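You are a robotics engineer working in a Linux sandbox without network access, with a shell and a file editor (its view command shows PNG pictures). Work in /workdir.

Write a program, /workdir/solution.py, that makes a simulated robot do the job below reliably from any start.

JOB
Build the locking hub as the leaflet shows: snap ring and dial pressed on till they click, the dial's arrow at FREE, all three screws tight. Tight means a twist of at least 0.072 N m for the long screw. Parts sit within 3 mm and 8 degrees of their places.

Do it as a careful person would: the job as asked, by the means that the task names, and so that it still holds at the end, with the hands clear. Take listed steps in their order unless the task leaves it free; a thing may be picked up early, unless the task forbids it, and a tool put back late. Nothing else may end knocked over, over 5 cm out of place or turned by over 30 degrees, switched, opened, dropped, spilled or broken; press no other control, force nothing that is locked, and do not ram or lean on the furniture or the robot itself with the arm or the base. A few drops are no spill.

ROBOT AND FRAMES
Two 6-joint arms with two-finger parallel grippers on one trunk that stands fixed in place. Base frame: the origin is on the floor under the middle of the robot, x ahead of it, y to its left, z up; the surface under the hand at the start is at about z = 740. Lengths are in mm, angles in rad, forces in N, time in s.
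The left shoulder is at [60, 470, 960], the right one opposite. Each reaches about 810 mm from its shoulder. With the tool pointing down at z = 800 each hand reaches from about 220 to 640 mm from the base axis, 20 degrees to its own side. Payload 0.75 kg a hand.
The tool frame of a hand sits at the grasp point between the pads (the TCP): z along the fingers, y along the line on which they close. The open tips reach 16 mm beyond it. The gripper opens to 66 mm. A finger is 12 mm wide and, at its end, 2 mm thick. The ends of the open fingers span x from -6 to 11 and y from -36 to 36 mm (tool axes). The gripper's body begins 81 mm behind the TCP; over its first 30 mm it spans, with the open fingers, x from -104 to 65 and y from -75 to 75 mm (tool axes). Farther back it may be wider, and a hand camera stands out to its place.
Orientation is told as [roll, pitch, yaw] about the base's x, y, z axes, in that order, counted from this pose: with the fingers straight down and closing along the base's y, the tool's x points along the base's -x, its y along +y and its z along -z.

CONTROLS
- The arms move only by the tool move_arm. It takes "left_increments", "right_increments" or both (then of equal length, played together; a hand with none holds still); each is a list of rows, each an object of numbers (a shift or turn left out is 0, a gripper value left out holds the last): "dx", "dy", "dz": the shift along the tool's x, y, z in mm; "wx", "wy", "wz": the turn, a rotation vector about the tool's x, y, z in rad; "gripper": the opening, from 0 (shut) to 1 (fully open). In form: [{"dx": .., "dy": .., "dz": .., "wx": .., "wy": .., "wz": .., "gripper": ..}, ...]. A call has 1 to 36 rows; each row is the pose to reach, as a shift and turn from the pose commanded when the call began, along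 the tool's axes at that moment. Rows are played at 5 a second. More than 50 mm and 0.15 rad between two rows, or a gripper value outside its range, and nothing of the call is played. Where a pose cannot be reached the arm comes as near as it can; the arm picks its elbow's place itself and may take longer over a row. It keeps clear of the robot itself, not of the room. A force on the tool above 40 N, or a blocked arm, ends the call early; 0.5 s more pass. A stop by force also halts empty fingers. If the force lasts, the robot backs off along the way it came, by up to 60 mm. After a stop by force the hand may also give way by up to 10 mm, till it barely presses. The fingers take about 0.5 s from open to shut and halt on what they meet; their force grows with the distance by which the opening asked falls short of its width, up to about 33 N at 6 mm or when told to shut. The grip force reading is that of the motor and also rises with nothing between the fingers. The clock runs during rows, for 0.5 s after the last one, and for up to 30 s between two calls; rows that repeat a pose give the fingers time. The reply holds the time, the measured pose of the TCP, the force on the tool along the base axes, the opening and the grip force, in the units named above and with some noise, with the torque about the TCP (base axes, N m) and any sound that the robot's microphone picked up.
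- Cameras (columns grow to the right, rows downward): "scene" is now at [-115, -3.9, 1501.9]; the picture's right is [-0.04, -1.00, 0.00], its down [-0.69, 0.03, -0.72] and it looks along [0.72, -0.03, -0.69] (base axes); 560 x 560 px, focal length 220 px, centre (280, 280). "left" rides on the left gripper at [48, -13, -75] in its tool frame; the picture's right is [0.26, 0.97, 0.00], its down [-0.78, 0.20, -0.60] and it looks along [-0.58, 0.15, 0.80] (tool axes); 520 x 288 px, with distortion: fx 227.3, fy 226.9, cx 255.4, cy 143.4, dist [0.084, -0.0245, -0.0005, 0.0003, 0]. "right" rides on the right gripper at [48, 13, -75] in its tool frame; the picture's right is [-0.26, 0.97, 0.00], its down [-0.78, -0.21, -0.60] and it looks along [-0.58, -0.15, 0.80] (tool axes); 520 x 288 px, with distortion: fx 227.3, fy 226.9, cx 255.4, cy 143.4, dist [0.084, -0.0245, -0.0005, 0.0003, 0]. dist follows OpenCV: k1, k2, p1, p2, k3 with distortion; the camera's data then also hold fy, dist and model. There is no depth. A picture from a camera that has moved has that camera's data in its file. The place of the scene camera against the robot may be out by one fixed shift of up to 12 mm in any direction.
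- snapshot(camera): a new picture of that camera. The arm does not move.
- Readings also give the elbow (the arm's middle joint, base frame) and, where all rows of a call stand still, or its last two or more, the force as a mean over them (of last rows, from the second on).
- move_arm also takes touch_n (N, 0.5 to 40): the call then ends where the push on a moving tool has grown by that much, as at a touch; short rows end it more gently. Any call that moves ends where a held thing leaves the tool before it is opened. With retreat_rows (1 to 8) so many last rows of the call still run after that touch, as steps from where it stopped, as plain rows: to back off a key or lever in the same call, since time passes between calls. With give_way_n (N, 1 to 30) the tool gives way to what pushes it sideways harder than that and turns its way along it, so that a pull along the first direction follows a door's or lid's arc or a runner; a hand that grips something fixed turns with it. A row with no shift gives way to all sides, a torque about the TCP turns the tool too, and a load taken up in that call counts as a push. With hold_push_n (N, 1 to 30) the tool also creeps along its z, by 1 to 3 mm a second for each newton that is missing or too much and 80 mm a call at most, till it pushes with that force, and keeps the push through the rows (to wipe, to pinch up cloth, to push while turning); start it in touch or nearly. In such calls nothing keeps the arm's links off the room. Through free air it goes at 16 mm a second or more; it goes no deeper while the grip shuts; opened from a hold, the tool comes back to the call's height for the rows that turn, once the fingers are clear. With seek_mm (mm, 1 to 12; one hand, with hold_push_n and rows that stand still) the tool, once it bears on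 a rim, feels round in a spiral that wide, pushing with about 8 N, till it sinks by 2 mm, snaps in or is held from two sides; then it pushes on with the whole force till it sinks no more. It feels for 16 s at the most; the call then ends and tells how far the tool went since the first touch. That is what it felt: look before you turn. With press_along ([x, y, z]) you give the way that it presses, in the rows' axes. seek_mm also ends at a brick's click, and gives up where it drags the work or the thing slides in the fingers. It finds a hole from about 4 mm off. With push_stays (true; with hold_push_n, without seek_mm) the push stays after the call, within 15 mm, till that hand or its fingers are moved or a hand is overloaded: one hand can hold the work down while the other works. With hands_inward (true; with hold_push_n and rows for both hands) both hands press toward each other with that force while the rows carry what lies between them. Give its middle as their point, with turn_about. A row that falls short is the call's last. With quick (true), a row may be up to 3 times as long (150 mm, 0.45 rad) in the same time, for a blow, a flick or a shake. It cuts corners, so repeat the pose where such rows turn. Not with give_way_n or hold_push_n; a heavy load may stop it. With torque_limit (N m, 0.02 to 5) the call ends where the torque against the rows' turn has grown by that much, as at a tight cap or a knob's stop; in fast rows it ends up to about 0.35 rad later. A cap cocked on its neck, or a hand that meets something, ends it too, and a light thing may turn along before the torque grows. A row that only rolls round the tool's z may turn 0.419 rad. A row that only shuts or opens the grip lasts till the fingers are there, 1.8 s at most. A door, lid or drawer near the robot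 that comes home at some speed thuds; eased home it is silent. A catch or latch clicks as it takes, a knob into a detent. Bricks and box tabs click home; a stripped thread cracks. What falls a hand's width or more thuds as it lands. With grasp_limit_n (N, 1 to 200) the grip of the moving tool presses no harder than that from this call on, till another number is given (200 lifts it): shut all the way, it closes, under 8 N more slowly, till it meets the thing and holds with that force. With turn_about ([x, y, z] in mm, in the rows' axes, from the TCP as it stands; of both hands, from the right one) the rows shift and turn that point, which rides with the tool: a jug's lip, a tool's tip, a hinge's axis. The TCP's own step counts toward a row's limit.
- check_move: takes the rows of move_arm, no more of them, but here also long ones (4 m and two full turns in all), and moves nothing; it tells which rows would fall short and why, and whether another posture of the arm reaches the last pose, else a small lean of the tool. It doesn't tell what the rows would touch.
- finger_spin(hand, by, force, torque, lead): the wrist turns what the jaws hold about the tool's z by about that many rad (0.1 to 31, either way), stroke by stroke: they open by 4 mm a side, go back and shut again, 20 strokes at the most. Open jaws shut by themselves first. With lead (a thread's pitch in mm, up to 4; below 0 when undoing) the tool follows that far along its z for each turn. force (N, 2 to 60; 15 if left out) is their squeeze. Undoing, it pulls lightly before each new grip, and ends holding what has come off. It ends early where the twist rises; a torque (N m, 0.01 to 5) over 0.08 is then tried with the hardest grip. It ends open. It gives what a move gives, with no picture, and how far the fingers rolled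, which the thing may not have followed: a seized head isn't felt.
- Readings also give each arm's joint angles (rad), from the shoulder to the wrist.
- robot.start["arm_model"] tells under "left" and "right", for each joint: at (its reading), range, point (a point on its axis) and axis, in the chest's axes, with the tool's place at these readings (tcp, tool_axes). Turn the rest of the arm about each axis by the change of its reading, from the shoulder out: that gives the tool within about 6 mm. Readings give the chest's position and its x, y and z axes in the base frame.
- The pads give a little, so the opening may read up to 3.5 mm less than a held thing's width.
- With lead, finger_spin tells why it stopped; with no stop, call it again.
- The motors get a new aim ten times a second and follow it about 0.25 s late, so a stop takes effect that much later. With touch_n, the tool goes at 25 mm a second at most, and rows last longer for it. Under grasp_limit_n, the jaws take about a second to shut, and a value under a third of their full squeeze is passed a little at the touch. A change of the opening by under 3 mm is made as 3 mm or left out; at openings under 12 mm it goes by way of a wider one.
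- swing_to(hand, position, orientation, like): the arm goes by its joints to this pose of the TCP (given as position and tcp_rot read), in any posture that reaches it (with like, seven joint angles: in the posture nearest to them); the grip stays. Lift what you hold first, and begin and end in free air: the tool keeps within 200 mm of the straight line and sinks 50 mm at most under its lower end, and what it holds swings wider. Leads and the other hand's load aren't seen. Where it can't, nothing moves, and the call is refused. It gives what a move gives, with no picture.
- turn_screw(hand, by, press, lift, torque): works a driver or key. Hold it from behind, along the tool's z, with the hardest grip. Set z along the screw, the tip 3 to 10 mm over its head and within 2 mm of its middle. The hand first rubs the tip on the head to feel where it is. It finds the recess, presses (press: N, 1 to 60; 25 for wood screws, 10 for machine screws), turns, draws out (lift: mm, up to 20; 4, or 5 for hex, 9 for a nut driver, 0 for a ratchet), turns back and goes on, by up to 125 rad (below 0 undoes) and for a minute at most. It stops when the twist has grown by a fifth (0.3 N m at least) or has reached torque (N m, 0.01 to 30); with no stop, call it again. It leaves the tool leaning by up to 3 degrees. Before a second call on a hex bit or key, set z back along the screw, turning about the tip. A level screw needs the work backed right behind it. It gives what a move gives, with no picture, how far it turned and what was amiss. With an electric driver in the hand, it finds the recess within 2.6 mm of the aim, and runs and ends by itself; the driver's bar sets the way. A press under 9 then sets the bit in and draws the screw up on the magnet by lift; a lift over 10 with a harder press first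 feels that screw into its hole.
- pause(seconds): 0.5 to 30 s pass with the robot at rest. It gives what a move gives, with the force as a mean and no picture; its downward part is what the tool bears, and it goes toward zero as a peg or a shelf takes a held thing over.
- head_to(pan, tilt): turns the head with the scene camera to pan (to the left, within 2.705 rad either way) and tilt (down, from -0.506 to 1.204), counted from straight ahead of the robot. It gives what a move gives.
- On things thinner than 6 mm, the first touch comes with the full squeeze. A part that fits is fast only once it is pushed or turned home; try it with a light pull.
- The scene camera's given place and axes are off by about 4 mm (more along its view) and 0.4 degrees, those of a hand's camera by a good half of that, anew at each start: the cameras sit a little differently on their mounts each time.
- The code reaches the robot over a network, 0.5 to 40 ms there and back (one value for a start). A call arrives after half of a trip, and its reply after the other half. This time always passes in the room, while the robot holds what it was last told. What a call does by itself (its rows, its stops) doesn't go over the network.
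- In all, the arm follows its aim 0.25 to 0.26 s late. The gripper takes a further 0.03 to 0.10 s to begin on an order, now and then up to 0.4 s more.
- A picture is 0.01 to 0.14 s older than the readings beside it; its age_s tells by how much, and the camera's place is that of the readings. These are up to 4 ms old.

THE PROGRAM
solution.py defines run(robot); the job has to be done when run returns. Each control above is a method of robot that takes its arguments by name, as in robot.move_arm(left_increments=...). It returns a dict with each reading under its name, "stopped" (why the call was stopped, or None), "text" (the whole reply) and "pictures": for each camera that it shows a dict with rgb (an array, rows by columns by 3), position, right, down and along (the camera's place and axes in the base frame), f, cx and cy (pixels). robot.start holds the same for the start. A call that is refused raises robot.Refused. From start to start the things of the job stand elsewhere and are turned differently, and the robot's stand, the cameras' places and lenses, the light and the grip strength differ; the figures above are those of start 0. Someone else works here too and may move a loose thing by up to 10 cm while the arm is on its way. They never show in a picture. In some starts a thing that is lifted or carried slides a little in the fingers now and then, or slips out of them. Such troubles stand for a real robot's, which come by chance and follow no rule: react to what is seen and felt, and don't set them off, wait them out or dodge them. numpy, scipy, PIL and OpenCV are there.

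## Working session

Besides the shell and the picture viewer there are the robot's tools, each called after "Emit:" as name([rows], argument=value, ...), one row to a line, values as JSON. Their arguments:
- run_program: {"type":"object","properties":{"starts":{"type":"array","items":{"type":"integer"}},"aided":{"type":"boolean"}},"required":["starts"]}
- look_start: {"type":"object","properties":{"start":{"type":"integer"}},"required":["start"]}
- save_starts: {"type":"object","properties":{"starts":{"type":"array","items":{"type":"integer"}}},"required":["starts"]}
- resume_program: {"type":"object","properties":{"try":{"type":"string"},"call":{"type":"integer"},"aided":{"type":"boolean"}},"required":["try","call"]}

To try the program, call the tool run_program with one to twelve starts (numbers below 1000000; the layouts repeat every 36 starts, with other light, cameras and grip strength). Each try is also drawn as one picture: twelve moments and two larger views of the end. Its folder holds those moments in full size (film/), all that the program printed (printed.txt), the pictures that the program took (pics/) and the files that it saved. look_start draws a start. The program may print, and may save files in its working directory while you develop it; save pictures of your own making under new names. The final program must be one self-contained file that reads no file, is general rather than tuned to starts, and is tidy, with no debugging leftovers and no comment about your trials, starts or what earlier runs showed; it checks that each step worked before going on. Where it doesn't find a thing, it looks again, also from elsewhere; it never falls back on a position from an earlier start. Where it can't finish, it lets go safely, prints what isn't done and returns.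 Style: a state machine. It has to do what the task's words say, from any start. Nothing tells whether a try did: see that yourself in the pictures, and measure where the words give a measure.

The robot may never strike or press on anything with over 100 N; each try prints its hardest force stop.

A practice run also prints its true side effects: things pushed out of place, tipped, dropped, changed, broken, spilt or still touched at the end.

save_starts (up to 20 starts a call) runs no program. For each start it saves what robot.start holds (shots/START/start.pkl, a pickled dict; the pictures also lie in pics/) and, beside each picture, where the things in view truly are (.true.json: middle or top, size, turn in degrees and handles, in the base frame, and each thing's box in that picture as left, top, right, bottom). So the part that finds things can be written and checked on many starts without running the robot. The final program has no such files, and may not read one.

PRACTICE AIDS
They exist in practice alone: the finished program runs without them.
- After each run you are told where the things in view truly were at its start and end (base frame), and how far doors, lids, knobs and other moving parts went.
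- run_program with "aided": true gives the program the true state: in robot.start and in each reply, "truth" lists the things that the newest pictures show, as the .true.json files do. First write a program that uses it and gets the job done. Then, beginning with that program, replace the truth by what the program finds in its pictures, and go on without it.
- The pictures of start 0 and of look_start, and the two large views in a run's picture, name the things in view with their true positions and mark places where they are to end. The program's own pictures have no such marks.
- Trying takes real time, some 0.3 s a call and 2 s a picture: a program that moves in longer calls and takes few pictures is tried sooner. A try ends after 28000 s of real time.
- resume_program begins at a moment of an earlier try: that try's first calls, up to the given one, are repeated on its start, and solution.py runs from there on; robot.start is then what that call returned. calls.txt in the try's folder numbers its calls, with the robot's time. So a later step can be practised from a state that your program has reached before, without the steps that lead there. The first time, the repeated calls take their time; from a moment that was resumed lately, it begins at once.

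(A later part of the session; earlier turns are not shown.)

```bash
cd /workdir; cat src/d_camera.py src/d_fit.py
```

```text
# ---------------------------------------------------------------- pictures

LIGHT = np.array([1.0, 1.0, 1.0]) / 3
DARK = -LIGHT
RED = np.array([1.0, -0.5, -0.5])
GREEN = np.array([-0.5, 1.0, -0.5])
YELLOW = np.array([0.5, 0.5, -1.0])
BLUE = np.array([-1.0, 0.0, 1.0])
ANY = np.zeros(3)

FINGER = np.array([[8.3, 0.75, 18.2], [-1.5, 0.3, 17.0], [-23.6, 6.3, -45.0], [17.1, 19.1, -25.0]])
FINGER_HULLS = [
    np.vstack([FINGER, [[-34, 9, -75], [20.5, 26, -42], [18, 7, -36], [20, 34, -70]]]),
    np.array([[18, 7, -36], [25, 8, -46], [28, 9, -56], [27, 10, -66], [18, 26, -36], [25, 26, -46],
              [28, 27, -56], [27, 28, -66], [0, 10, -75], [0, 30, -75]], float)]
HAND_HULLS = [np.array([[x, y, z] for x in (-30, 30) for y in (-75, 75) for z in (-81, -110)], float),
              np.array([[x, y, z] for x, z in ((57, -68), (70, -85), (30, -100), (30, -60)) for y in (-27, 27)], float),
              np.array([[x, y, z] for x in (-104, -40) for y in (-30, 30) for z in (-81, -110)], float)]


def nominal_mount(sign):
    """A hand camera's place in the tool frame, as drawn."""
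    along = unit(np.array([-0.577, -0.1535 * sign, 0.802]))
    right = np.array([-0.2565 * sign, 0.9665, 0.0])
    right = unit(right - along * (right @ along))
    return pose([47.7, 12.6 * sign, -74.8], np.column_stack([right, np.cross(along, right), along]))


def on_fingers(points, width):
    """Points of one finger, put on both fingers at this opening."""
    return [(points + [0, width / 2, 0]) * [1, side, 1] for side in (1, -1)]


class Picture:
    """One picture with its lens, the camera's place, and the pixels that something near hides."""

    def __init__(self, data, place, side=None):
        self.pose, self.side = place, side
        self.tones = 60 * np.log(data["rgb"].astype(np.float32) + 25)
        self.slopes = [ndimage.gaussian_filter(self.tones, (1.3, 1.3, 0), order) for order in ((0, 1, 0), (1, 0, 0))]
        self.focal = np.array([data["f"], data.get("fy", data["f"])])
        self.centre = np.array([data["cx"], data["cy"]])
        self.dist = np.asarray(data.get("dist", np.zeros(5)), float)
        self.blocked = np.zeros(self.tones.shape[:2], np.uint8)

    def pixels(self, P):
        """Where points in the camera's frame are seen."""
        z = np.maximum(P[..., 2], 1.0)
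        x, y = np.clip(P[..., 0] / z, -1.6, 1.6), np.clip(P[..., 1] / z, -1.6, 1.6)
        k1, k2, p1, p2, k3 = self.dist
        r = x * x + y * y
        g = 1 + np.minimum(r, 2.0) * (k1 + np.minimum(r, 2.0) * (k2 + r * k3))
        u = x * g + 2 * p1 * x * y + p2 * (r + 2 * x * x)
        v = y * g + p1 * (r + 2 * y * y) + 2 * p2 * x * y
        return np.stack([u, v], -1) * self.focal + self.centre

    def project(self, P):
        return self.pixels(apply(inv(self.pose), P))

    def rays(self, uv):
        K = np.array([[self.focal[0], 0, self.centre[0]], [0, self.focal[1], self.centre[1]], [0, 0, 1]])
        xy = cv2.undistortPoints(np.asarray(uv, float).reshape(-1, 1, 2), K, self.dist).reshape(-1, 2)
        return unit(np.c_[xy, np.ones(len(xy))]) @ self.pose[:3, :3].T

    def clear(self, uv):
        rows, cols = self.blocked.shape
        u, v = np.round(uv[..., 0]).astype(int), np.round(uv[..., 1]).astype(int)
        inside = (u > 2) & (u < cols - 3) & (v > 2) & (v < rows - 3)
        return inside & (self.blocked[np.clip(v, 0, rows - 1), np.clip(u, 0, cols - 1)] == 0)

    def cover(self, points, margin=2):
        """Marks what the hull of these points hides."""
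        a, b = np.triu_indices(len(points), 1)
        dense = np.vstack([points[a] + t * (points[b] - points[a]) for t in (0, 0.25, 0.5, 0.75, 1)])
        hull = cv2.convexHull(np.round(self.project(dense)).astype(np.int32))
        cv2.fillConvexPoly(self.blocked, hull, 1)
        cv2.polylines(self.blocked, [hull], True, 1, 2 * margin)


def sample(image, uv):
    uv = uv.astype(np.float32)
    return cv2.remap(image, uv[..., 0], uv[..., 1], cv2.INTER_LINEAR, borderMode=cv2.BORDER_REPLICATE)


# ---------------------------------------------------------------- shapes and their fitting
#
# An edge sample is a row of four vectors: its point, the direction of the edge, the direction that
# leads off the face that it bounds, and the tone by which that face stands out from what is beside it.

def polygon(radius, centre=(0, 0), n=None):
    """Corners that run anticlockwise round a circle and close on the first."""
    n = n or int(np.clip(2.6 * radius, 16, 110))
    angles = np.arange(n + 1) * 2 * np.pi / n
    return np.c_[np.cos(angles), np.sin(angles)] * radius / np.cos(np.pi / n) + centre[:2]


def rounded_square(half, power=2.7):
    corners = unit(polygon(18.0))
    return corners * half / (abs(corners) ** power).sum(1, keepdims=True) ** (1 / power)


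def rectangle(half_x, half_y, centre=(0, 0)):
    return np.array([[1, 1], [-1, 1], [-1, -1], [1, -1], [1, 1]]) * [half_x, half_y] + np.array(centre, float)


def segment(a, b, out, tone, n):
    a, b = np.array(a, float), np.array(b, float)
    t = (np.arange(n)[:, None] + 0.5) / n
    return np.c_[a + t * (b - a), np.tile(np.r_[unit(b - a), out, tone], (n, 1))]


def rim(corners, z, tone, step=2.0, hole=False):
    """Level edges through corners that run anticlockwise round a face, or round a hole in it."""
    corners = np.c_[np.array(corners, float), np.full(len(corners), z)]
    return np.vstack([segment(a, b, unit(np.cross(b - a, -UP if hole else UP)), tone, max(1, int(norm(b - a) / step)))
                      for a, b in zip(corners, corners[1:])])


def circle(radius, z, tone, centre=(0, 0), hole=False):
    return rim(polygon(radius, centre), z, tone, hole=hole)


def tube(outer, z0, z1, inner=0.0, centre=(0, 0)):
    return np.array([centre[0], centre[1], outer, inner, z0, z1], float)


class Wall:
    """An upright wall round a convex solid or a bore. Which of its edges show depends on the eye."""

    def __init__(self, corners, z0, z1, tone, bevel=0.3, foot=True, top=True, brow=None, hole=False, step=2.0):
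        self.corners, self.z0, self.z1, self.tone, self.hole, self.step = corners, z0, z1, tone, hole, step
        self.rims = []
        for wanted, z, way in ((foot, z0, -1), (top, z1, 1)):
            edges = rim(corners, z, tone, step, hole)
            edges[:, :3] -= bevel * (edges[:, 6:9] + way * UP)
            self.rims += [(edges, z, way)] * wanted
        if brow is not None:
            edges = rim(corners, z1, brow, step, hole)
            edges[:, :3] -= 2 * bevel * edges[:, 6:9]
            self.rims.append((edges, z1, -1))

    def outline(self, eye):
        found = [edges[(((eye - edges[:, :3]) * edges[:, 6:9]).sum(1) > 0) != ((eye[2] - z) * way > 0)]
                 for edges, z, way in self.rims]
        to = self.corners[:-1] - eye[:2]
        middle = to.mean(0)
        bearing = np.arctan2(to @ [-middle[1], middle[0]], to @ middle)
        if not self.hole and np.ptp(bearing) < 2.2:
            for k, side in ((bearing.argmax(), 1), (bearing.argmin(), -1)):
                found.append(segment([*self.corners[k], self.z0 + 1], [*self.corners[k], self.z1 - 1],
                                     side * unit(np.cross(UP, [*to[k], 0])), self.tone,
                                     int(max(3, 1.5 * (self.z1 - self.z0) / self.step))))
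        return found


class Shape:
    """A thing's fixed edges, its walls, and the tubes by which it hides what lies behind it."""

    def __init__(self, edges=(), walls=(), tubes=()):
        self.edges, self.walls, self.tubes = list(edges), list(walls), np.array(tubes).reshape(-1, 6)

    def outline(self, eye):
        edges = np.vstack([np.zeros((0, 12)), *self.edges, *(e for wall in self.walls for e in wall.outline(eye))])
        return edges[~self.hides(edges[:, :3], eye)]

    def hides(self, P, eye):
        """Which points cannot be seen from the eye."""
        x, y, outer, inner, z0, z1 = self.tubes.T
        ray = unit(eye - P)[:, :, None]
        climb = np.where(abs(ray[:, 2]) < 1e-6, 1e-6, ray[:, 2])
        first, last = np.sort([(z0 - P[:, 2:]) / climb, (z1 - P[:, 2:]) / climb], 0)
        first, u, v = np.maximum(first, 0.5), P[:, :1] - x, P[:, 1:2] - y
        nearest = np.clip(-(u * ray[:, 0] + v * ray[:, 1]) / (1.000001 - climb ** 2), first, last)
        r = [np.hypot(u + t * ray[:, 0], v + t * ray[:, 1]) for t in (nearest, first, last)]
        return ((first < last) & (r[0] < outer) & (np.maximum(r[1], r[2]) > inner)).any(1)


class Thing:
    """A shape at a pose."""

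    def __init__(self, shape, pose):
        self.shape, self.pose = shape, pose


def edges_in_view(shape, T, eye, others=()):
    """The edge samples of a shape at pose T that show past other shapes, each given with its pose."""
    edges = shape.outline(apply(inv(T), eye))
    for other, S in others:
        edges = edges[~other.hides(apply(inv(S) @ T, edges[:, :3]), apply(inv(S), eye))]
    return edges


def project_edges(picture, T, edges):
    """Edge samples in a picture, and the directions along and across them. T is in the camera's frame."""
    P = apply(T, edges[:, :3])
    uv = picture.pixels(P)
    along = unit(picture.pixels(P + 0.1 * edges[:, 3:6] @ T[:3, :3].T) - uv)
    across = np.c_[along[:, 1], -along[:, 0]]
    off_face = picture.pixels(P + 0.1 * edges[:, 6:9] @ T[:3, :3].T) - uv
    return uv, along, across * np.where((off_face * across).sum(1) < 0, -1, 1)[:, None]


def edge_strength(slope, edges):
    """How well slopes of tone (samples, places, channels) agree with what each edge sample expects."""
    unsigned = np.sqrt((slope @ LIGHT) ** 2 + 0.6 * (slope @ BLUE) ** 2)
    return np.where(edges[:, 9:].any(1)[:, None], -np.einsum("nsc,nc->ns", slope, edges[:, 9:]), unsigned)


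class Match:
    """The steps in tone that lie across a thing's edge samples in one picture."""

    def __init__(self, picture, T, edges, reach):
        uv, along, across = project_edges(picture, T, edges)
        steps = np.arange(-reach - 1.5, reach + 1.51, 0.5)
        line = uv[:, None] + steps[:, None] * across[:, None]
        profile = sum(sample(picture.tones, line + k * along[:, None]) for k in (-0.8, 0, 0.8)) / 3
        strength = edge_strength(2 * ndimage.gaussian_filter1d(profile, 1.2, axis=1, order=1, mode="nearest"), edges)
        middle = strength[:, 1:-1]
        peaks = (middle >= strength[:, :-2]) & (middle > strength[:, 2:]) & (middle > 1.5) & picture.clear(line[:, 1:-1])
        merit = np.where(peaks, np.sqrt(abs(middle)) * np.exp(-0.5 * (steps[1:-1] / (0.9 * reach)) ** 2), 0)
        rows, best = np.arange(len(uv)), merit.argmax(1) + 1
        before, peak, after = (strength[rows, best + k] for k in (-1, 0, 1))
        offset = steps[best] + 0.25 * (before - after) / np.minimum(before - 2 * peak + after, -1e-6)
        seen = picture.clear(uv)
        found = seen & (merit.max(1) > 0)
        self.picture, self.seen, self.points, self.across = picture, int(seen.sum()), edges[found, :3], across[found]
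        self.targets, self.weights = (uv + across * offset[:, None])[found], np.minimum(peak[found] / 7, 1)

    def weigh(self, T, scale):
        """What the match tells of a small motion of the thing, and where it pulls it."""
        P = apply(T, self.points)
        miss = ((self.targets - self.picture.pixels(P)) * self.across).sum(1)
        gain = self.across * self.picture.focal / P[:, 2:]
        push = np.c_[gain, -(gain * P[:, :2]).sum(1) / P[:, 2]] @ T[:3, :3]
        J = np.c_[push, np.cross(self.points, push)]
        trust = self.weights / (1 + (miss / scale) ** 2) ** 2
        self.merit = float((np.sqrt(self.weights) / (1 + miss ** 4)).sum())
        return J.T @ (J * trust[:, None]), J.T @ (trust * miss)


def doubt(sigmas, node=None, about=None):
    """The covariance of a pose from its doubts in mm and rad: along its own axes, or those of another frame."""
    A = np.eye(6) if node is None else adjoint(inv(node.pose) @ about)
    return A @ np.diag(np.square(sigmas)) @ A.T


class Fit:
    """Fits things to pictures. Those things and cameras whose doubt is given move; the others stay.

    `riding` names the camera that a thing is carried with. `hiding` lists things that only hide the others.
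    """

    def __init__(self, things, pictures, doubts, reaches=(5, 3, 2), starts=(), riding=(), hiding=()):
        self.poses = {node: node.pose for node in (*things, *pictures, *hiding)}
        self.poses.update(starts)
        self.slots = {node: slice(6 * k, 6 * k + 6) for k, node in enumerate(doubts)}
        for reach in reaches:
            views = [(picture, thing, self.visible(thing, picture, (*things, *hiding)))
                     for picture in pictures for thing in things]
            self.matches = {(picture, thing): Match(picture, self.between(picture, thing), edges, reach)
                            for picture, thing, edges in views if len(edges)}
            for k in range(4):
                self.settle(doubts, dict(riding), max(0.5, 0.35 * reach * 0.7 ** k))

    def between(self, a, b):
        return inv(self.poses[a]) @ self.poses[b]

    def visible(self, thing, picture, others):
        return edges_in_view(thing.shape, self.poses[thing], self.poses[picture][:3, 3],
                             [(other.shape, self.poses[other]) for other in others if other is not thing])

    def settle(self, doubts, riding, scale):
        """One step toward the poses that agree best with the matches and with what was believed."""
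        ties = [(*pair, *match.weigh(self.between(*pair), scale)) for pair, match in self.matches.items()]
        for node, covariance in doubts.items():
            carrier, information = riding.get(node), np.linalg.inv(covariance)
            believed = self.poses[carrier] @ inv(carrier.pose) @ node.pose if carrier else node.pose
            ties.append((carrier, node, information, -information @ untwist(inv(believed) @ self.poses[node])))
        self.information, total = np.zeros((6 * len(doubts),) * 2), np.zeros(6 * len(doubts))
        for a, b, information, pull in ties:
            A = np.zeros((6, len(total)))
            if a in self.slots:
                A[:, self.slots[a]] = -adjoint(self.between(b, a))
            if b in self.slots:
                A[:, self.slots[b]] = np.eye(6)
            self.information += A.T @ information @ A
            total += A.T @ pull
        step = np.linalg.solve(self.information, total)
        for node, slot in self.slots.items():
            self.poses[node] = self.poses[node] @ twist(step[slot])

    def covariance(self, node):
        return np.linalg.inv(self.information)[self.slots[node], self.slots[node]]

    def score(self, *nodes, least=20):
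        """The share of the edges in view that were found in their places: of all, of a thing, or in a picture."""
        matches = [match for pair, match in self.matches.items() if all(node in pair for node in nodes)]
        return sum(match.merit for match in matches) / max(sum(match.seen for match in matches), least)


def agreement(shape, picture, T, shifts, hiding=()):
    """How well the outline of a shape at pose T lies on the picture's edges, for each of some shifts."""
    edges = edges_in_view(shape, T, picture.pose[:3, 3], [(other.shape, other.pose) for other in hiding])
    if not len(edges):
        return np.zeros(len(shifts))
    edges = edges[::1 + len(edges) * len(shifts) // 150000]
    across = project_edges(picture, inv(picture.pose) @ T, edges)[2]
    uv = picture.project(apply(T, edges[:, :3])[:, None] + shifts)
    slope = sum(sample(picture.slopes[k], uv) * across[:, k, None, None] for k in (0, 1))
    clear = picture.clear(uv)
    return (np.clip(edge_strength(slope, edges) / 4, -0.3, 1) * clear).sum(0) / np.maximum(clear.sum(0), len(edges) / 2)


def peaks(shape, picture, guesses, span, count, hiding=()):
    """The likeliest poses of a shape among those that lie within `span` mm beside some guesses."""
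    step = max(norm(guesses[0][:3, 3] - picture.pose[:3, 3]) / 150.0, span / 40.0)
    ticks = np.arange(-int(span / step), int(span / step) + 1) * step
    shifts, found = np.array([[x, y, 0.0] for x in ticks for y in ticks]), []
    for guess in guesses:
        value = agreement(shape, picture, guess, shifts, hiding).reshape(len(ticks), -1)
        found += [(value.flat[k], shifted(guess, shifts[k]))
                  for k in np.flatnonzero(value == ndimage.maximum_filter(value, 5))]
    return [T for _, T in sorted(found, key=lambda peak: -peak[0])[:count]]


def best_turns(shape, pictures, T, period, count=2):
    """The likeliest turns of a shape about its own axis."""
    turns = [T @ pose(R=rot_z(a)) for a in np.arange(0, period, 0.06)]
    merit = [sum(agreement(shape, picture, S, np.zeros((1, 3)))[0] for picture in pictures) for S in turns]
    best = np.flatnonzero(merit == ndimage.maximum_filter1d(merit, 5, mode="wrap"))
    return [turns[k] for k in sorted(best, key=lambda k: -merit[k])[:count]]


def refine(shape, pictures, T, sigmas, reaches=(5, 3, 2), hiding=()):
    """The score and the pose of a shape that is fitted from a guess."""
    thing = Thing(shape, T)
    fit = Fit([thing], pictures, {thing: doubt(sigmas, thing, pose(T[:3, 3]))}, reaches, hiding=hiding)
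    return fit.score(), fit.poses[thing]


def spots(shape, pictures, guesses, span, sigmas, period=0.0, tries=3, hiding=()):
    """Poses of a shape near some guesses, the likeliest first; at any turn if its look repeats only after `period`."""
    starts = peaks(shape, pictures[-1], guesses, span, tries, hiding)
    if period:
        centred = [refine(shape, pictures, T, np.r_[sigmas[:5], 1e-3], (4, 2), hiding)[1] for T in starts]
        starts = [S for T in centred for S in best_turns(shape, pictures, T, period)]
    return ranked((-score, T) for score, T in (refine(shape, pictures, T, sigmas, hiding=hiding) for T in starts))


def spot(shape, pictures, guesses, span, sigmas, period=0.0, tries=3, hiding=()):
    """The score and the pose of a shape near some guesses."""
    return refine(shape, pictures, spots(shape, pictures, guesses, span, sigmas, period, tries, hiding)[0], sigmas, (2,), hiding)


def cross_in(picture, middle):
    """How clearly a picture shows a screw's light cross near a point, and how that is turned."""
    ticks = np.arange(-3.0, 3.1, 0.2)
    centres = middle + np.array([[x, y, 0] for x, y in product(ticks, ticks)])
    rings = np.array([polar(radius, k * np.pi / 16) for radius in (1.5, 1.9, 2.3, 2.7) for k in range(32)])
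    tones = sample(picture.tones, picture.project(centres[:, None] + rings)).mean(2).reshape(-1, 4, 32).mean(1)
    waves = np.fft.ifft(tones)[:, 1:16]
    wave = waves[(abs(waves[:, 3]) - 0.3 * np.linalg.norm(waves[:, :3], axis=1)).argmax()]
    return abs(wave[3]) / (norm(abs(wave)) + 1e-6), np.angle(wave[3]) / 4


def fit_mount(data, sign, width):
    """A hand camera's true place on its hand, from the outline of the fingers."""
    near, far, back, outer = FINGER
    one = [(0.85 * near + 0.15 * far, 0.85 * far + 0.15 * near, [0, -1, 1], 8),
           (0.97 * far + 0.03 * back, back, [-1, -1, 0], 25), (0.95 * near + 0.05 * outer, outer, [1, 0, 0.3], 25)]
    edges = [segment(*on_fingers(np.array([a, b]), width)[k], np.array(out) * [1, side, 1], DARK, n)
             for a, b, out, n in one for k, side in enumerate((1, -1))]
    fingers, picture = Thing(Shape(edges), inv(nominal_mount(sign))), Picture(data, np.eye(4))
    fits = [Fit([fingers], [picture], {fingers: doubt([3, 3, 3, 0.004, 0.004, 0.004])}, (8, 5, 3, 2),
                {fingers: fingers.pose @ pose(3.5 * (np.array(shift) - 1))}) for shift in np.ndindex(3, 3, 3)]
    best = max(fits, key=Fit.score)
    return best.score(), inv(best.poses[fingers])
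```

```bash
cd /workdir; cat src/e_shapes.py src/f_plan.py
```

```text
# ---------------------------------------------------------------- the parts of the hub
#
# A part's frame lies in the middle of its underside, with its axes as the base's once it is fitted.
# The base's frame lies in the middle of the flange's top.

FLANGE = 770.0
BOLT_CIRCLE = 37.5
SCREW_PLACES = [polar(BOLT_CIRCLE, np.radians(a)) for a in (0, 130, -130)]
PIN_PLACES = [polar(BOLT_CIRCLE, np.radians(a)) for a in (45, -45)]
ARROW = [(1.55, -12.2), (1.55, 7.7), (4.5, 7.7), (0, 20.1), (-4.5, 7.7), (-1.55, 7.7), (-1.55, -12.2), (1.55, -12.2)]


def holes(radius, z, places):
    return [circle(radius, z, LIGHT, place, hole=True) for place in places]


def tabs(inner, outer, half, z, tone, hole=False):
    """The outline of two lugs or keyways, to the left and to the right."""
    corners = np.array([(half, inner), (half, outer), (-half, outer), (-half, inner)])
    return [rim(side * corners, z, tone, 1.0, hole) for side in (1, -1)]


def between_tabs(edges):
    return edges[abs(edges[:, 0]) > 5.5]


def ring(outer, inner, height, tone, bevel):
    return Shape(walls=[Wall(polygon(outer), 0, height, tone, bevel),
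                        Wall(polygon(inner), 0, height, tone + 0.5 * LIGHT, bevel, brow=LIGHT, hole=True)],
                 tubes=[tube(outer - 1, 0.5, height - 0.5, inner + 0.8)])


BASE = Shape([*holes(2.45, 0, SCREW_PLACES), *holes(4.05, 0, PIN_PLACES), circle(6.75, 33.1, ANY),
              *[circle(5.1, -18.2, LIGHT, corner) for corner in rectangle(46.35, 58.4)[:4]]],
             [Wall(rectangle(58.6, 70.75), -29, -22, DARK, 0.4, step=4.0),
              Wall(polygon(48.05), -22, 0, ANY, 0.0, foot=False, brow=ANY)],
             [tube(47.0, -22, -0.5), tube(9.5, 0, 24), tube(7.5, 0, 32)])
PIN = Shape(walls=[Wall(polygon(3.95, n=28), 0, 26, DARK, 0.7)], tubes=[tube(3.3, 0.8, 25.2)])
WASHER = ring(19.0, 11.5, 4, YELLOW, 0.35)
GEAR = Shape([rim([polar(11.65, k * np.pi / 3 + np.pi / 6)[:2] for k in range(7)], 20, LIGHT, 1.5, hole=True)],
             [Wall(polygon(18.65), 0, 20, DARK, 0.5)], [tube(17.5, 0.6, 19.4, 12.5)])
SNAP_RING = ring(14.0, 8.45, 6, YELLOW, 0.3)
SPRING = Shape(walls=[Wall(polygon(24.35), 0.5, 26, BLUE, 0.0), Wall(polygon(20.4), 0.5, 26, BLUE, 0.0, hole=True)],
               tubes=[tube(23.5, 1, 25, 21.5)])
BODY = Shape([circle(44.9, 34, LIGHT), between_tabs(circle(30.1, 34, LIGHT, hole=True)), *holes(2.95, 34, SCREW_PLACES),
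              *holes(3.95, 34, PIN_PLACES), *tabs(31.5, 35.05, 3.95, 34, LIGHT, hole=True)],
             [Wall(polygon(45.05), 0, 34, ANY, 0.5, top=False)], [tube(44.2, 0.6, 33.5, 30.8)])
CLUTCH = Shape(walls=[Wall(polygon(29.5), 0.8, 14, YELLOW, 0.0),
                      *[Wall(rectangle(3.6, 2.9, (0, y)), 0.8, 14, YELLOW, 0.0, step=1.5) for y in (-30.9, 30.9)]],
               tubes=[tube(28.9, 1.2, 13.6, 18), *[tube(2.8, 1.2, 13.6, centre=(0, y)) for y in (-30.5, 30.5)]])
CAM = Shape([circle(7.0, 25.6, ANY)],
            [Wall(polygon(27.0), 5.6, 14.3, LIGHT), Wall(polygon(6.9), 14.3, 25.6, ANY, foot=False, top=False)],
            [tube(26.3, 6.1, 13.8), tube(6.3, 13, 25.1)])
COVER = Shape([circle(7.5, 20, ANY, hole=True), *holes(2.95, 20, SCREW_PLACES), circle(3.0, 20, GREEN, (0, 30.7)),
               circle(3.0, 20, RED, (0, -30.7))],
              [Wall(polygon(45.0), 0.6, 20, DARK, 0.05, brow=ANY)], [tube(44.2, 1.0, 19.5, 8.0)])
SCREW = Shape([circle(2.75, 64, LIGHT, hole=True)],
              [Wall(polygon(4.55, n=30), 60.5, 64, ANY, 0.65, step=1.0), Wall(polygon(2.5), 0, 60, ANY, top=False, step=3.0)],
              [tube(3.85, 60.7, 63.3)])
DIAL = Shape([rim(ARROW, 25, LIGHT, 1.3)],
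             [Wall(polygon(26.5), 1.0, 8, RED), Wall(rectangle(6.15, 21.75), 8, 25, RED, 0.4, foot=False)],
             [tube(25.7, 1.5, 7.5), *[tube(5.7, 7, 24.3, centre=(0, y)) for y in np.linspace(-15.5, 15.5, 9)]])

DRIVER = Shape(walls=[Wall(polygon(2.95), 4, 43.5, ANY, foot=False, top=False),
                      Wall(rounded_square(13.1, 3.0), 43.5, 47.5, YELLOW, 0.8, top=False),
                      Wall(rounded_square(12.1, 3.0), 55.1, 57.6, 0.5 * DARK - YELLOW, 0.0, top=False),
                      Wall(rounded_square(16.3), 66.3, 88, DARK, foot=False, top=False),
                      Wall(rounded_square(16.3), 88, 90.1, YELLOW, 0.0, top=False),
                      Wall(rounded_square(15.6), 90.9, 93, YELLOW, 0.0, foot=False)],
               tubes=[tube(11.2, 44, 66), tube(15.1, 66, 90.5), tube(2.3, 4, 43)])
BOARD = Shape(holes(4.2, 18, [(-35.4, 69.6), (35.4, 69.6)]), [Wall(rectangle(75.5, 100.8), 0, 12, YELLOW, step=12.0)])
HOLDER = Shape(walls=[Wall(rectangle(30, 69.3), 0, 12, YELLOW, step=4.0),
                      Wall(rectangle(14, 59), 12, 51, YELLOW, foot=False, brow=LIGHT, step=4.0)],
               tubes=[tube(13, 12, 50, centre=(0, y)) for y in np.linspace(-46, 46, 9)])


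class Part(Thing):
    """A loose part, how it is gripped, and where it goes. Its pose is where it was last seen.

    period: the turn after which it looks the same (0 if round). span: its width between the fingers.
    aside: how far from its axis the fingers close. low: how far above its underside the fingertips end.
    avoid: how far the fingers must keep round from its lugs or keyways. steep: the most lean that it is lifted with.
    mate: the shape that it is aimed by. nose: how far above its underside it meets that.
    play, sway: how far off its mate's axis, and how far tilted, it may be when it is lowered.
    give: how far it may be tipped to ease the arm's reach.
    entry, free, seat: how high over the flange it meets its mate, is let go, and is at home.
    push: the most force that it is lowered with. force: the most that it is pressed home with, if it has to be.
    cross: how the recess of a screw, or the driver's bit, was seen to be turned.
    """

    def __init__(self, name, shape, radius, height, span, low, entry, free, seat, period=0.0, aside=0.0, avoid=0.0,
                 steep=1.0, place=(0, 0), mate=BASE, nose=0.0, play=1.7, sway=0.12, squeeze=200.0, spare=7.0, push=3.0,
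                 force=0.0, give=0.0):
        super().__init__(shape, None)
        self.name, self.radius, self.height, self.period, self.mate = name, radius, height, period, mate
        self.span, self.low, self.aside, self.avoid, self.steep, self.squeeze = span, low, aside, avoid, steep, squeeze
        self.entry, self.free, self.seat, self.play, self.push, self.force = entry, free, seat, play, push, force
        self.opening, self.lowest, self.nose, self.sway = min(span + 2 * spare, OPENING), low, pose(UP * nose), sway
        self.home, self.rod, self.give = pose([place[0], place[1], seat]), height > 3 * radius, give
        self.presses, self.coaxed, self.dropped, self.leads, self.doubted, self.cross = 0, 0, False, [], [], None

    def hull(self, T):
        return apply(T, [polar(self.radius, a, z) for a in np.arange(12) * np.pi / 6 for z in (0, self.height)])

    def leans(self, T):
        return not self.rod and tilt_of(T) > 0.1

    def attitudes(self):
        """The axes that it may have at rest: standing, and, if it is a thin rod, lying."""
        turns = np.arange(12 if self.shape is PIN else 24) * np.pi / 12
        return [[np.eye(3)], [rot_z(turn) @ rot_y(np.pi / 2) for turn in turns]][:1 + (self.radius < 10)]

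    def laid(self, R, place):
        """Its pose when it rests with these axes, with its middle over a place."""
        hull = self.hull(pose(R=R))
        return pose(place - np.r_[hull.mean(0)[:2], hull[:, 2].min()], R)


class Screw(Part):
    """owed: the turning that the fingers still have to give it. tries: how often the driver has been set on it."""

    def __init__(self, place):
        super().__init__("long screw", SCREW, 4.6, 64, 9.2, 57.5, 54, 4, -6, place=place, mate=COVER, push=6.0)
        self.owed, self.tries, self.tight = 14 * np.pi, 0, False

    def prospect(self, places):
        """Of the poses through which a driver can sweep clockwise, the best to begin with, after its odds.

        Every other try follows one that may have turned the screw, so that the recess's turn is not known.
        """
        doubts = np.linspace(0, 1.35, 7) if self.tries % 2 else np.linspace(-0.28, 0.12, 7)
        idle = (yaw_of(places)[:, None] - self.cross + doubts) % (np.pi / 2)
        left = SWING_STEP * np.arange(len(places), 0, -1)[:, None] - idle
        odds = np.clip(left / 0.85, 0, 1).mean(1) * (1 - 4 * tilt_of(places)) - 0.1 * idle.mean(1) + 0.02 * left.mean(1)
        return best_of(zip(odds, places))


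def list_parts():
    """The parts in the leaflet's order."""
    return [*[Part("dowel pin", PIN, 4, 26, 8, 15, 0, -8, -11, place=place, play=1.8, push=13.0, force=33.0)
              for place in PIN_PLACES],
            Part("bronze thrust washer", WASHER, 19, 4, 38, -2.5, 24, 5, 0, sway=0.3),
            Part("drive gear", GEAR, 19, 20, 38, 8, 33, 6, 4, period=np.pi / 3, push=6.0),
            Part("snap ring", SNAP_RING, 14, 6, 28, -0.5, 33, 27.5, 25, sway=0.3, force=36.0),
            Part("return spring", SPRING, 24.5, 26, 49, 15, 26, 2, 0, play=4.0, squeeze=12.0),
            Part("hub body", BODY, 45, 34, 15, 22, 15, 5, 0, period=2 * np.pi, aside=37.2, avoid=0.45),
            Part("clutch ring", CLUTCH, 33.5, 14, 59, 7.5, 34, 28.5, 26, period=np.pi, avoid=0.45),
            Part("nylon cam", CAM, 27, 26, 14, 16, 40, 36, 35),
            Part("hub cover", COVER, 45, 20, 40.5, 13, 49, 49, 34, period=2 * np.pi, aside=25.0, steep=0.36, spare=3.0,
                 mate=CAM, nose=17.0, play=0.9, sway=0.25),
            *map(Screw, SCREW_PLACES),
            Part("hub dial", DIAL, 26.5, 25, 53, 2.5, 61, 57, 54, period=2 * np.pi, mate=CAM, spare=6.0, force=36.0)]


def make_driver():
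    return Part("stubby screwdriver", DRIVER, 18, 95, 34, 72, 60, 59.5, 56, period=np.pi / 2, give=0.07)


# ---------------------------------------------------------------- room and grips

HEADINGS = np.radians(np.arange(0, 360, 10))
LEANS = np.array([0.0, 0.1, 0.2, 0.28, 0.35, 0.42, 0.48, 0.54, 0.6, 0.66, 0.72, 0.78, 0.86, 0.94])
SLANTS = (-0.68, -0.6, -0.53, 0.0, 0.3, 0.55, 0.8, 0.88, 0.95)
TURNS = np.array([pose(R=rot_z(turn)) for turn in HEADINGS])
SWING_STEP = 0.06

# Points on the hand and its wrist, each with the room that it needs.
FINGER_POINTS = np.array([[x, y, 17.6 - s, 0.5 + 0.06 * s] for s in (0, 4, 9, 15, 23, 33, 45, 60, 80)
                          for x in np.linspace(-1.5 - 0.36 * s, 8.3 + 0.2 * s, 3)
                          for y in (0.09 * s, min(2 + 0.4 * s, 24.0))])
BODY_POINTS = np.array([[x, y, -81, 5] for x in (-30, 0, 30) for y in np.arange(-75, 76, 15)]
                       + [[x, y, z, 4] for x, z in ((57, -68), (70, -85)) for y in (-27, -13, 0, 13, 27)]
                       + [[x, y, -81, 5] for x in (-104, -80, -55) for y in (-30, 0, 30)]
                       + [[0, 0, z, 42] for z in (-130, -165, -200)], float)
SIGHT_LINE = np.array([[48 - 45 * t, y * (1 - t), -75 + 89 * t, 2.0] for t in np.arange(0.15, 0.8, 0.08) for y in (-13, 13)])
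PAD = np.array([[x, 0, 18.2 - 0.122 * (8.3 - x) - s] for s in np.arange(0, 9, 0.5)
                for x in np.linspace(-1.5 - 0.36 * s, 8.3 + 0.2 * s, 21)])


def hand_points(opening):
    fingers = [np.c_[points, FINGER_POINTS[:, 3]] for points in on_fingers(FINGER_POINTS[:, :3], opening)]
    return np.vstack([*fingers, BODY_POINTS])


def bulk(arm, opening=0.0):
    """Points on a hand and on what it holds, each with the room that it needs."""
    points = [hand_points(max(arm.width, opening))]
    if arm.held:
        hull = arm.held.part.hull(arm.held.pose)
        points.append(np.c_[np.vstack([hull, (hull[::2] + hull[1::2]) / 2]), np.full(36, 2.0)])
    return np.vstack(points)


def apart(T, points, other):
    """The room that is left between a hand at poses T and the other hand."""
    P, others = carry(T, points), bulk(other)
    room = (cdist(P.reshape(-1, 3), apply(other.tool, others[:, :3])) - others[:, 3]).min(1)
    return (room.reshape(P.shape[:-1]) - points[:, 3]).min(-1)


def block(T, top, radius=0.0, half=(0, 0)):
    """Something that stands on the table: a box with rounded corners, or a cylinder."""
    return np.array([T[0, 3], T[1, 3], yaw_of(T), half[0], half[1], radius, top])


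def gaps(P, blocks):
    """The distances from points to blocks; below zero inside."""
    x, y, yaw, half_x, half_y, radius, top = np.array(blocks).T
    dx, dy = P[..., :1] - x, P[..., 1:2] - y
    u = abs(dx * np.cos(yaw) + dy * np.sin(yaw)) - half_x
    v = abs(dy * np.cos(yaw) - dx * np.sin(yaw)) - half_y
    side = np.hypot(np.maximum(u, 0), np.maximum(v, 0)) + np.minimum(np.maximum(u, v), 0) - radius
    over = P[..., 2:3] - top
    return np.hypot(np.maximum(side, 0), np.maximum(over, 0)) + np.minimum(np.maximum(side, over), 0)


def clearance(T, points, blocks):
    """The room that is left round the hand at poses T."""
    blocks = np.array(blocks)
    near = gaps(T[..., :3, 3].reshape(-1, 3), blocks).min(0)
    return (gaps(carry(T, points), blocks[near <= max(160.0, near.min())]).min(-1) - points[:, 3]).min(-1)


def pinch_pose(place, heading, lean):
    """The tool's pose with the lowest few millimetres of the pads round a place, and their ends level with it."""
    pad = PAD @ tool_axes(0, lean).T
    lowest = pad[:, 2].min()
    middle = pad[pad[:, 2] < lowest + 4.0, 0].mean()
    return pose(place - rot_z(heading) @ [middle, 0, lowest], tool_axes(heading, lean))


def grip_pose(part, heading, lean, side=1):
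    """The tool's pose in the frame of a part that stands."""
    return pinch_pose(rot_z(heading) @ [0, side * part.aside, part.low], heading, lean)


def lying_grips(part, T):
    """The tool's poses in the frame of a rod that lies at T: near its upper end, with the fingertips just off the ground."""
    place = apply(T, [0, 0, part.height - (6.5 if part.shape is PIN else 11.0)]) - UP * (part.radius - 0.8)
    along = np.arctan2(T[1, 2], T[0, 2])
    return inv(T) @ np.array([pinch_pose(place, along + turn, lean) for turn in (0, np.pi) for lean in SLANTS])


def tips_height(T):
    """The height at which the fingertips end, in the frame that the tool's pose is given in."""
    return apply(T, PAD)[:, 2].min()


def fingertip(R):
    """The point of the tool with which the shut fingers touch a level face."""
    heights = PAD @ R[2]
    return PAD[heights < heights.min() + 0.8].mean(0)


def swing(arm, T, grip, give=0.0):
    """The tool's poses as it turns clockwise about a part that it holds upright, or tipped by up to `give` to reach."""
    azimuth = arm.azimuth(T[:3, 3])
    turns = azimuth - heading_of(T @ grip) + np.arange(2.4, -2.4, -SWING_STEP)
    places = np.array([T @ pose(R=rot_z(turn)) for turn in turns])
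    tips = np.clip((arm.stretch(places @ grip) - EASY_STRETCH) / 180.0, 0, give)
    places[:, :3, :3] = Rotation.from_rotvec(np.outer(tips, polar(1.0, azimuth - np.pi / 2))).as_matrix() @ places[:, :3, :3]
    return places @ grip


def all_grips(part):
    """A part's grips, by heading and then by side and lean, what each is worth in itself, and which can lift it."""
    sides = (1, -1) if part.aside else (1,)
    grips = np.array([[grip_pose(part, heading, lean, side) for side in sides for lean in LEANS] for heading in HEADINGS])
    allowed = np.where(abs(wrap(HEADINGS, np.pi)) >= part.avoid, 0.0, -9.0)
    leans = np.tile(LEANS, len(sides))
    cost = 0.5 * np.minimum(leans / part.steep, 1) ** 2 + 3.0 * np.maximum(leans - 0.72, 0) * (leans <= part.steep)
    return grips, allowed[:, None] - cost, leans <= part.steep


def ease(arm, T, lift, points, blocks, close=()):
    """How comfortable working poses are, from 0 up to 2, or -1 where they will not do.

    The hand has to reach `lift` mm higher too. It should have room to `blocks`, and a clear view past them,
    and must not touch those in `close`.
    """
    slack = np.minimum(arm.slack(T), arm.slack(shifted(T, UP * lift)) + 3.0)
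    value, reached = np.full(slack.shape, -1.0), slack >= 0
    if reached.any():
        T = T[reached]
        room = np.where(clearance(T, points, close) < 0, -1.0, clearance(T, points, blocks))
        comfort = np.sqrt(np.clip(slack[reached] / 28.0, 0, 1)) + np.sqrt(np.clip(room / 10.0, 0, 1))
        value[reached] = np.where(room < 0, -1.0, comfort * np.where(clearance(T, SIGHT_LINE, blocks) < 0, 0.6, 1.0))
    return value


def longest_arc(arm, poses, points, blocks, slack):
    """The longest run of these poses that an arm can pass through."""
    runs, count = ndimage.label((arm.slack(poses) > slack) & (clearance(poses, points, blocks) > 0))
    return max([poses[runs == k + 1] for k in range(count)], key=len, default=poses[:0])


class Clutter(Thing):
    """Blocks, as something that hides other things in a picture."""

    def __init__(self, blocks):
        super().__init__(self, np.eye(4))
        self.blocks = np.array(blocks)

    def hides(self, P, eye):
        near = self.blocks[gaps(P.mean(0), self.blocks) < 140] if len(P) else []
        if not len(near):
            return np.zeros(len(P), bool)
        return gaps(P[:, None] + unit(eye - P)[:, None] * np.arange(1.4, 9.0, 0.6)[:, None] ** 2, near).min((1, 2)) < -1


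def viewpoints(arm, target, distance, blocks, leans=(0.0, 0.15, 0.3, 0.45, 0.6, 0.75)):
    """Poses from which the hand's camera sees a point just beyond the open fingers, with their headings."""
    sight = unit(np.array([-17.0, 0.0, 50.0]) - arm.mount[:3, 3])
    points, views = hand_points(OPENING), []
    for lean in leans:
        for turn in np.arange(-1.2, 1.21, 0.2):
            R = tool_axes(arm.azimuth(target) + turn, lean)
            T = pose(target - R @ (arm.mount[:3, 3] + distance * sight), R)
            if arm.slack(T) > 6 and clearance(T, points, blocks) > 12:
                views.append((turn, lean, T))
    return views


def watch_pose(arm, R, target, distance, blocks):
    """The pose with these axes from which the camera sees a point between the fingers, backed off till there is room."""
    sight = unit(np.array([10.0, 0.0, 52.0]) - arm.mount[:3, 3])
    T, points = pose(target - R @ (arm.mount[:3, 3] + distance * sight), R), hand_points(OPENING)
    for _ in range(30):
        if clearance(T, points, blocks) > 8:
            break
        T = shifted(T, UP * 2 - 2 * R[:, 2])
    return arm.raised(T, 0)
```

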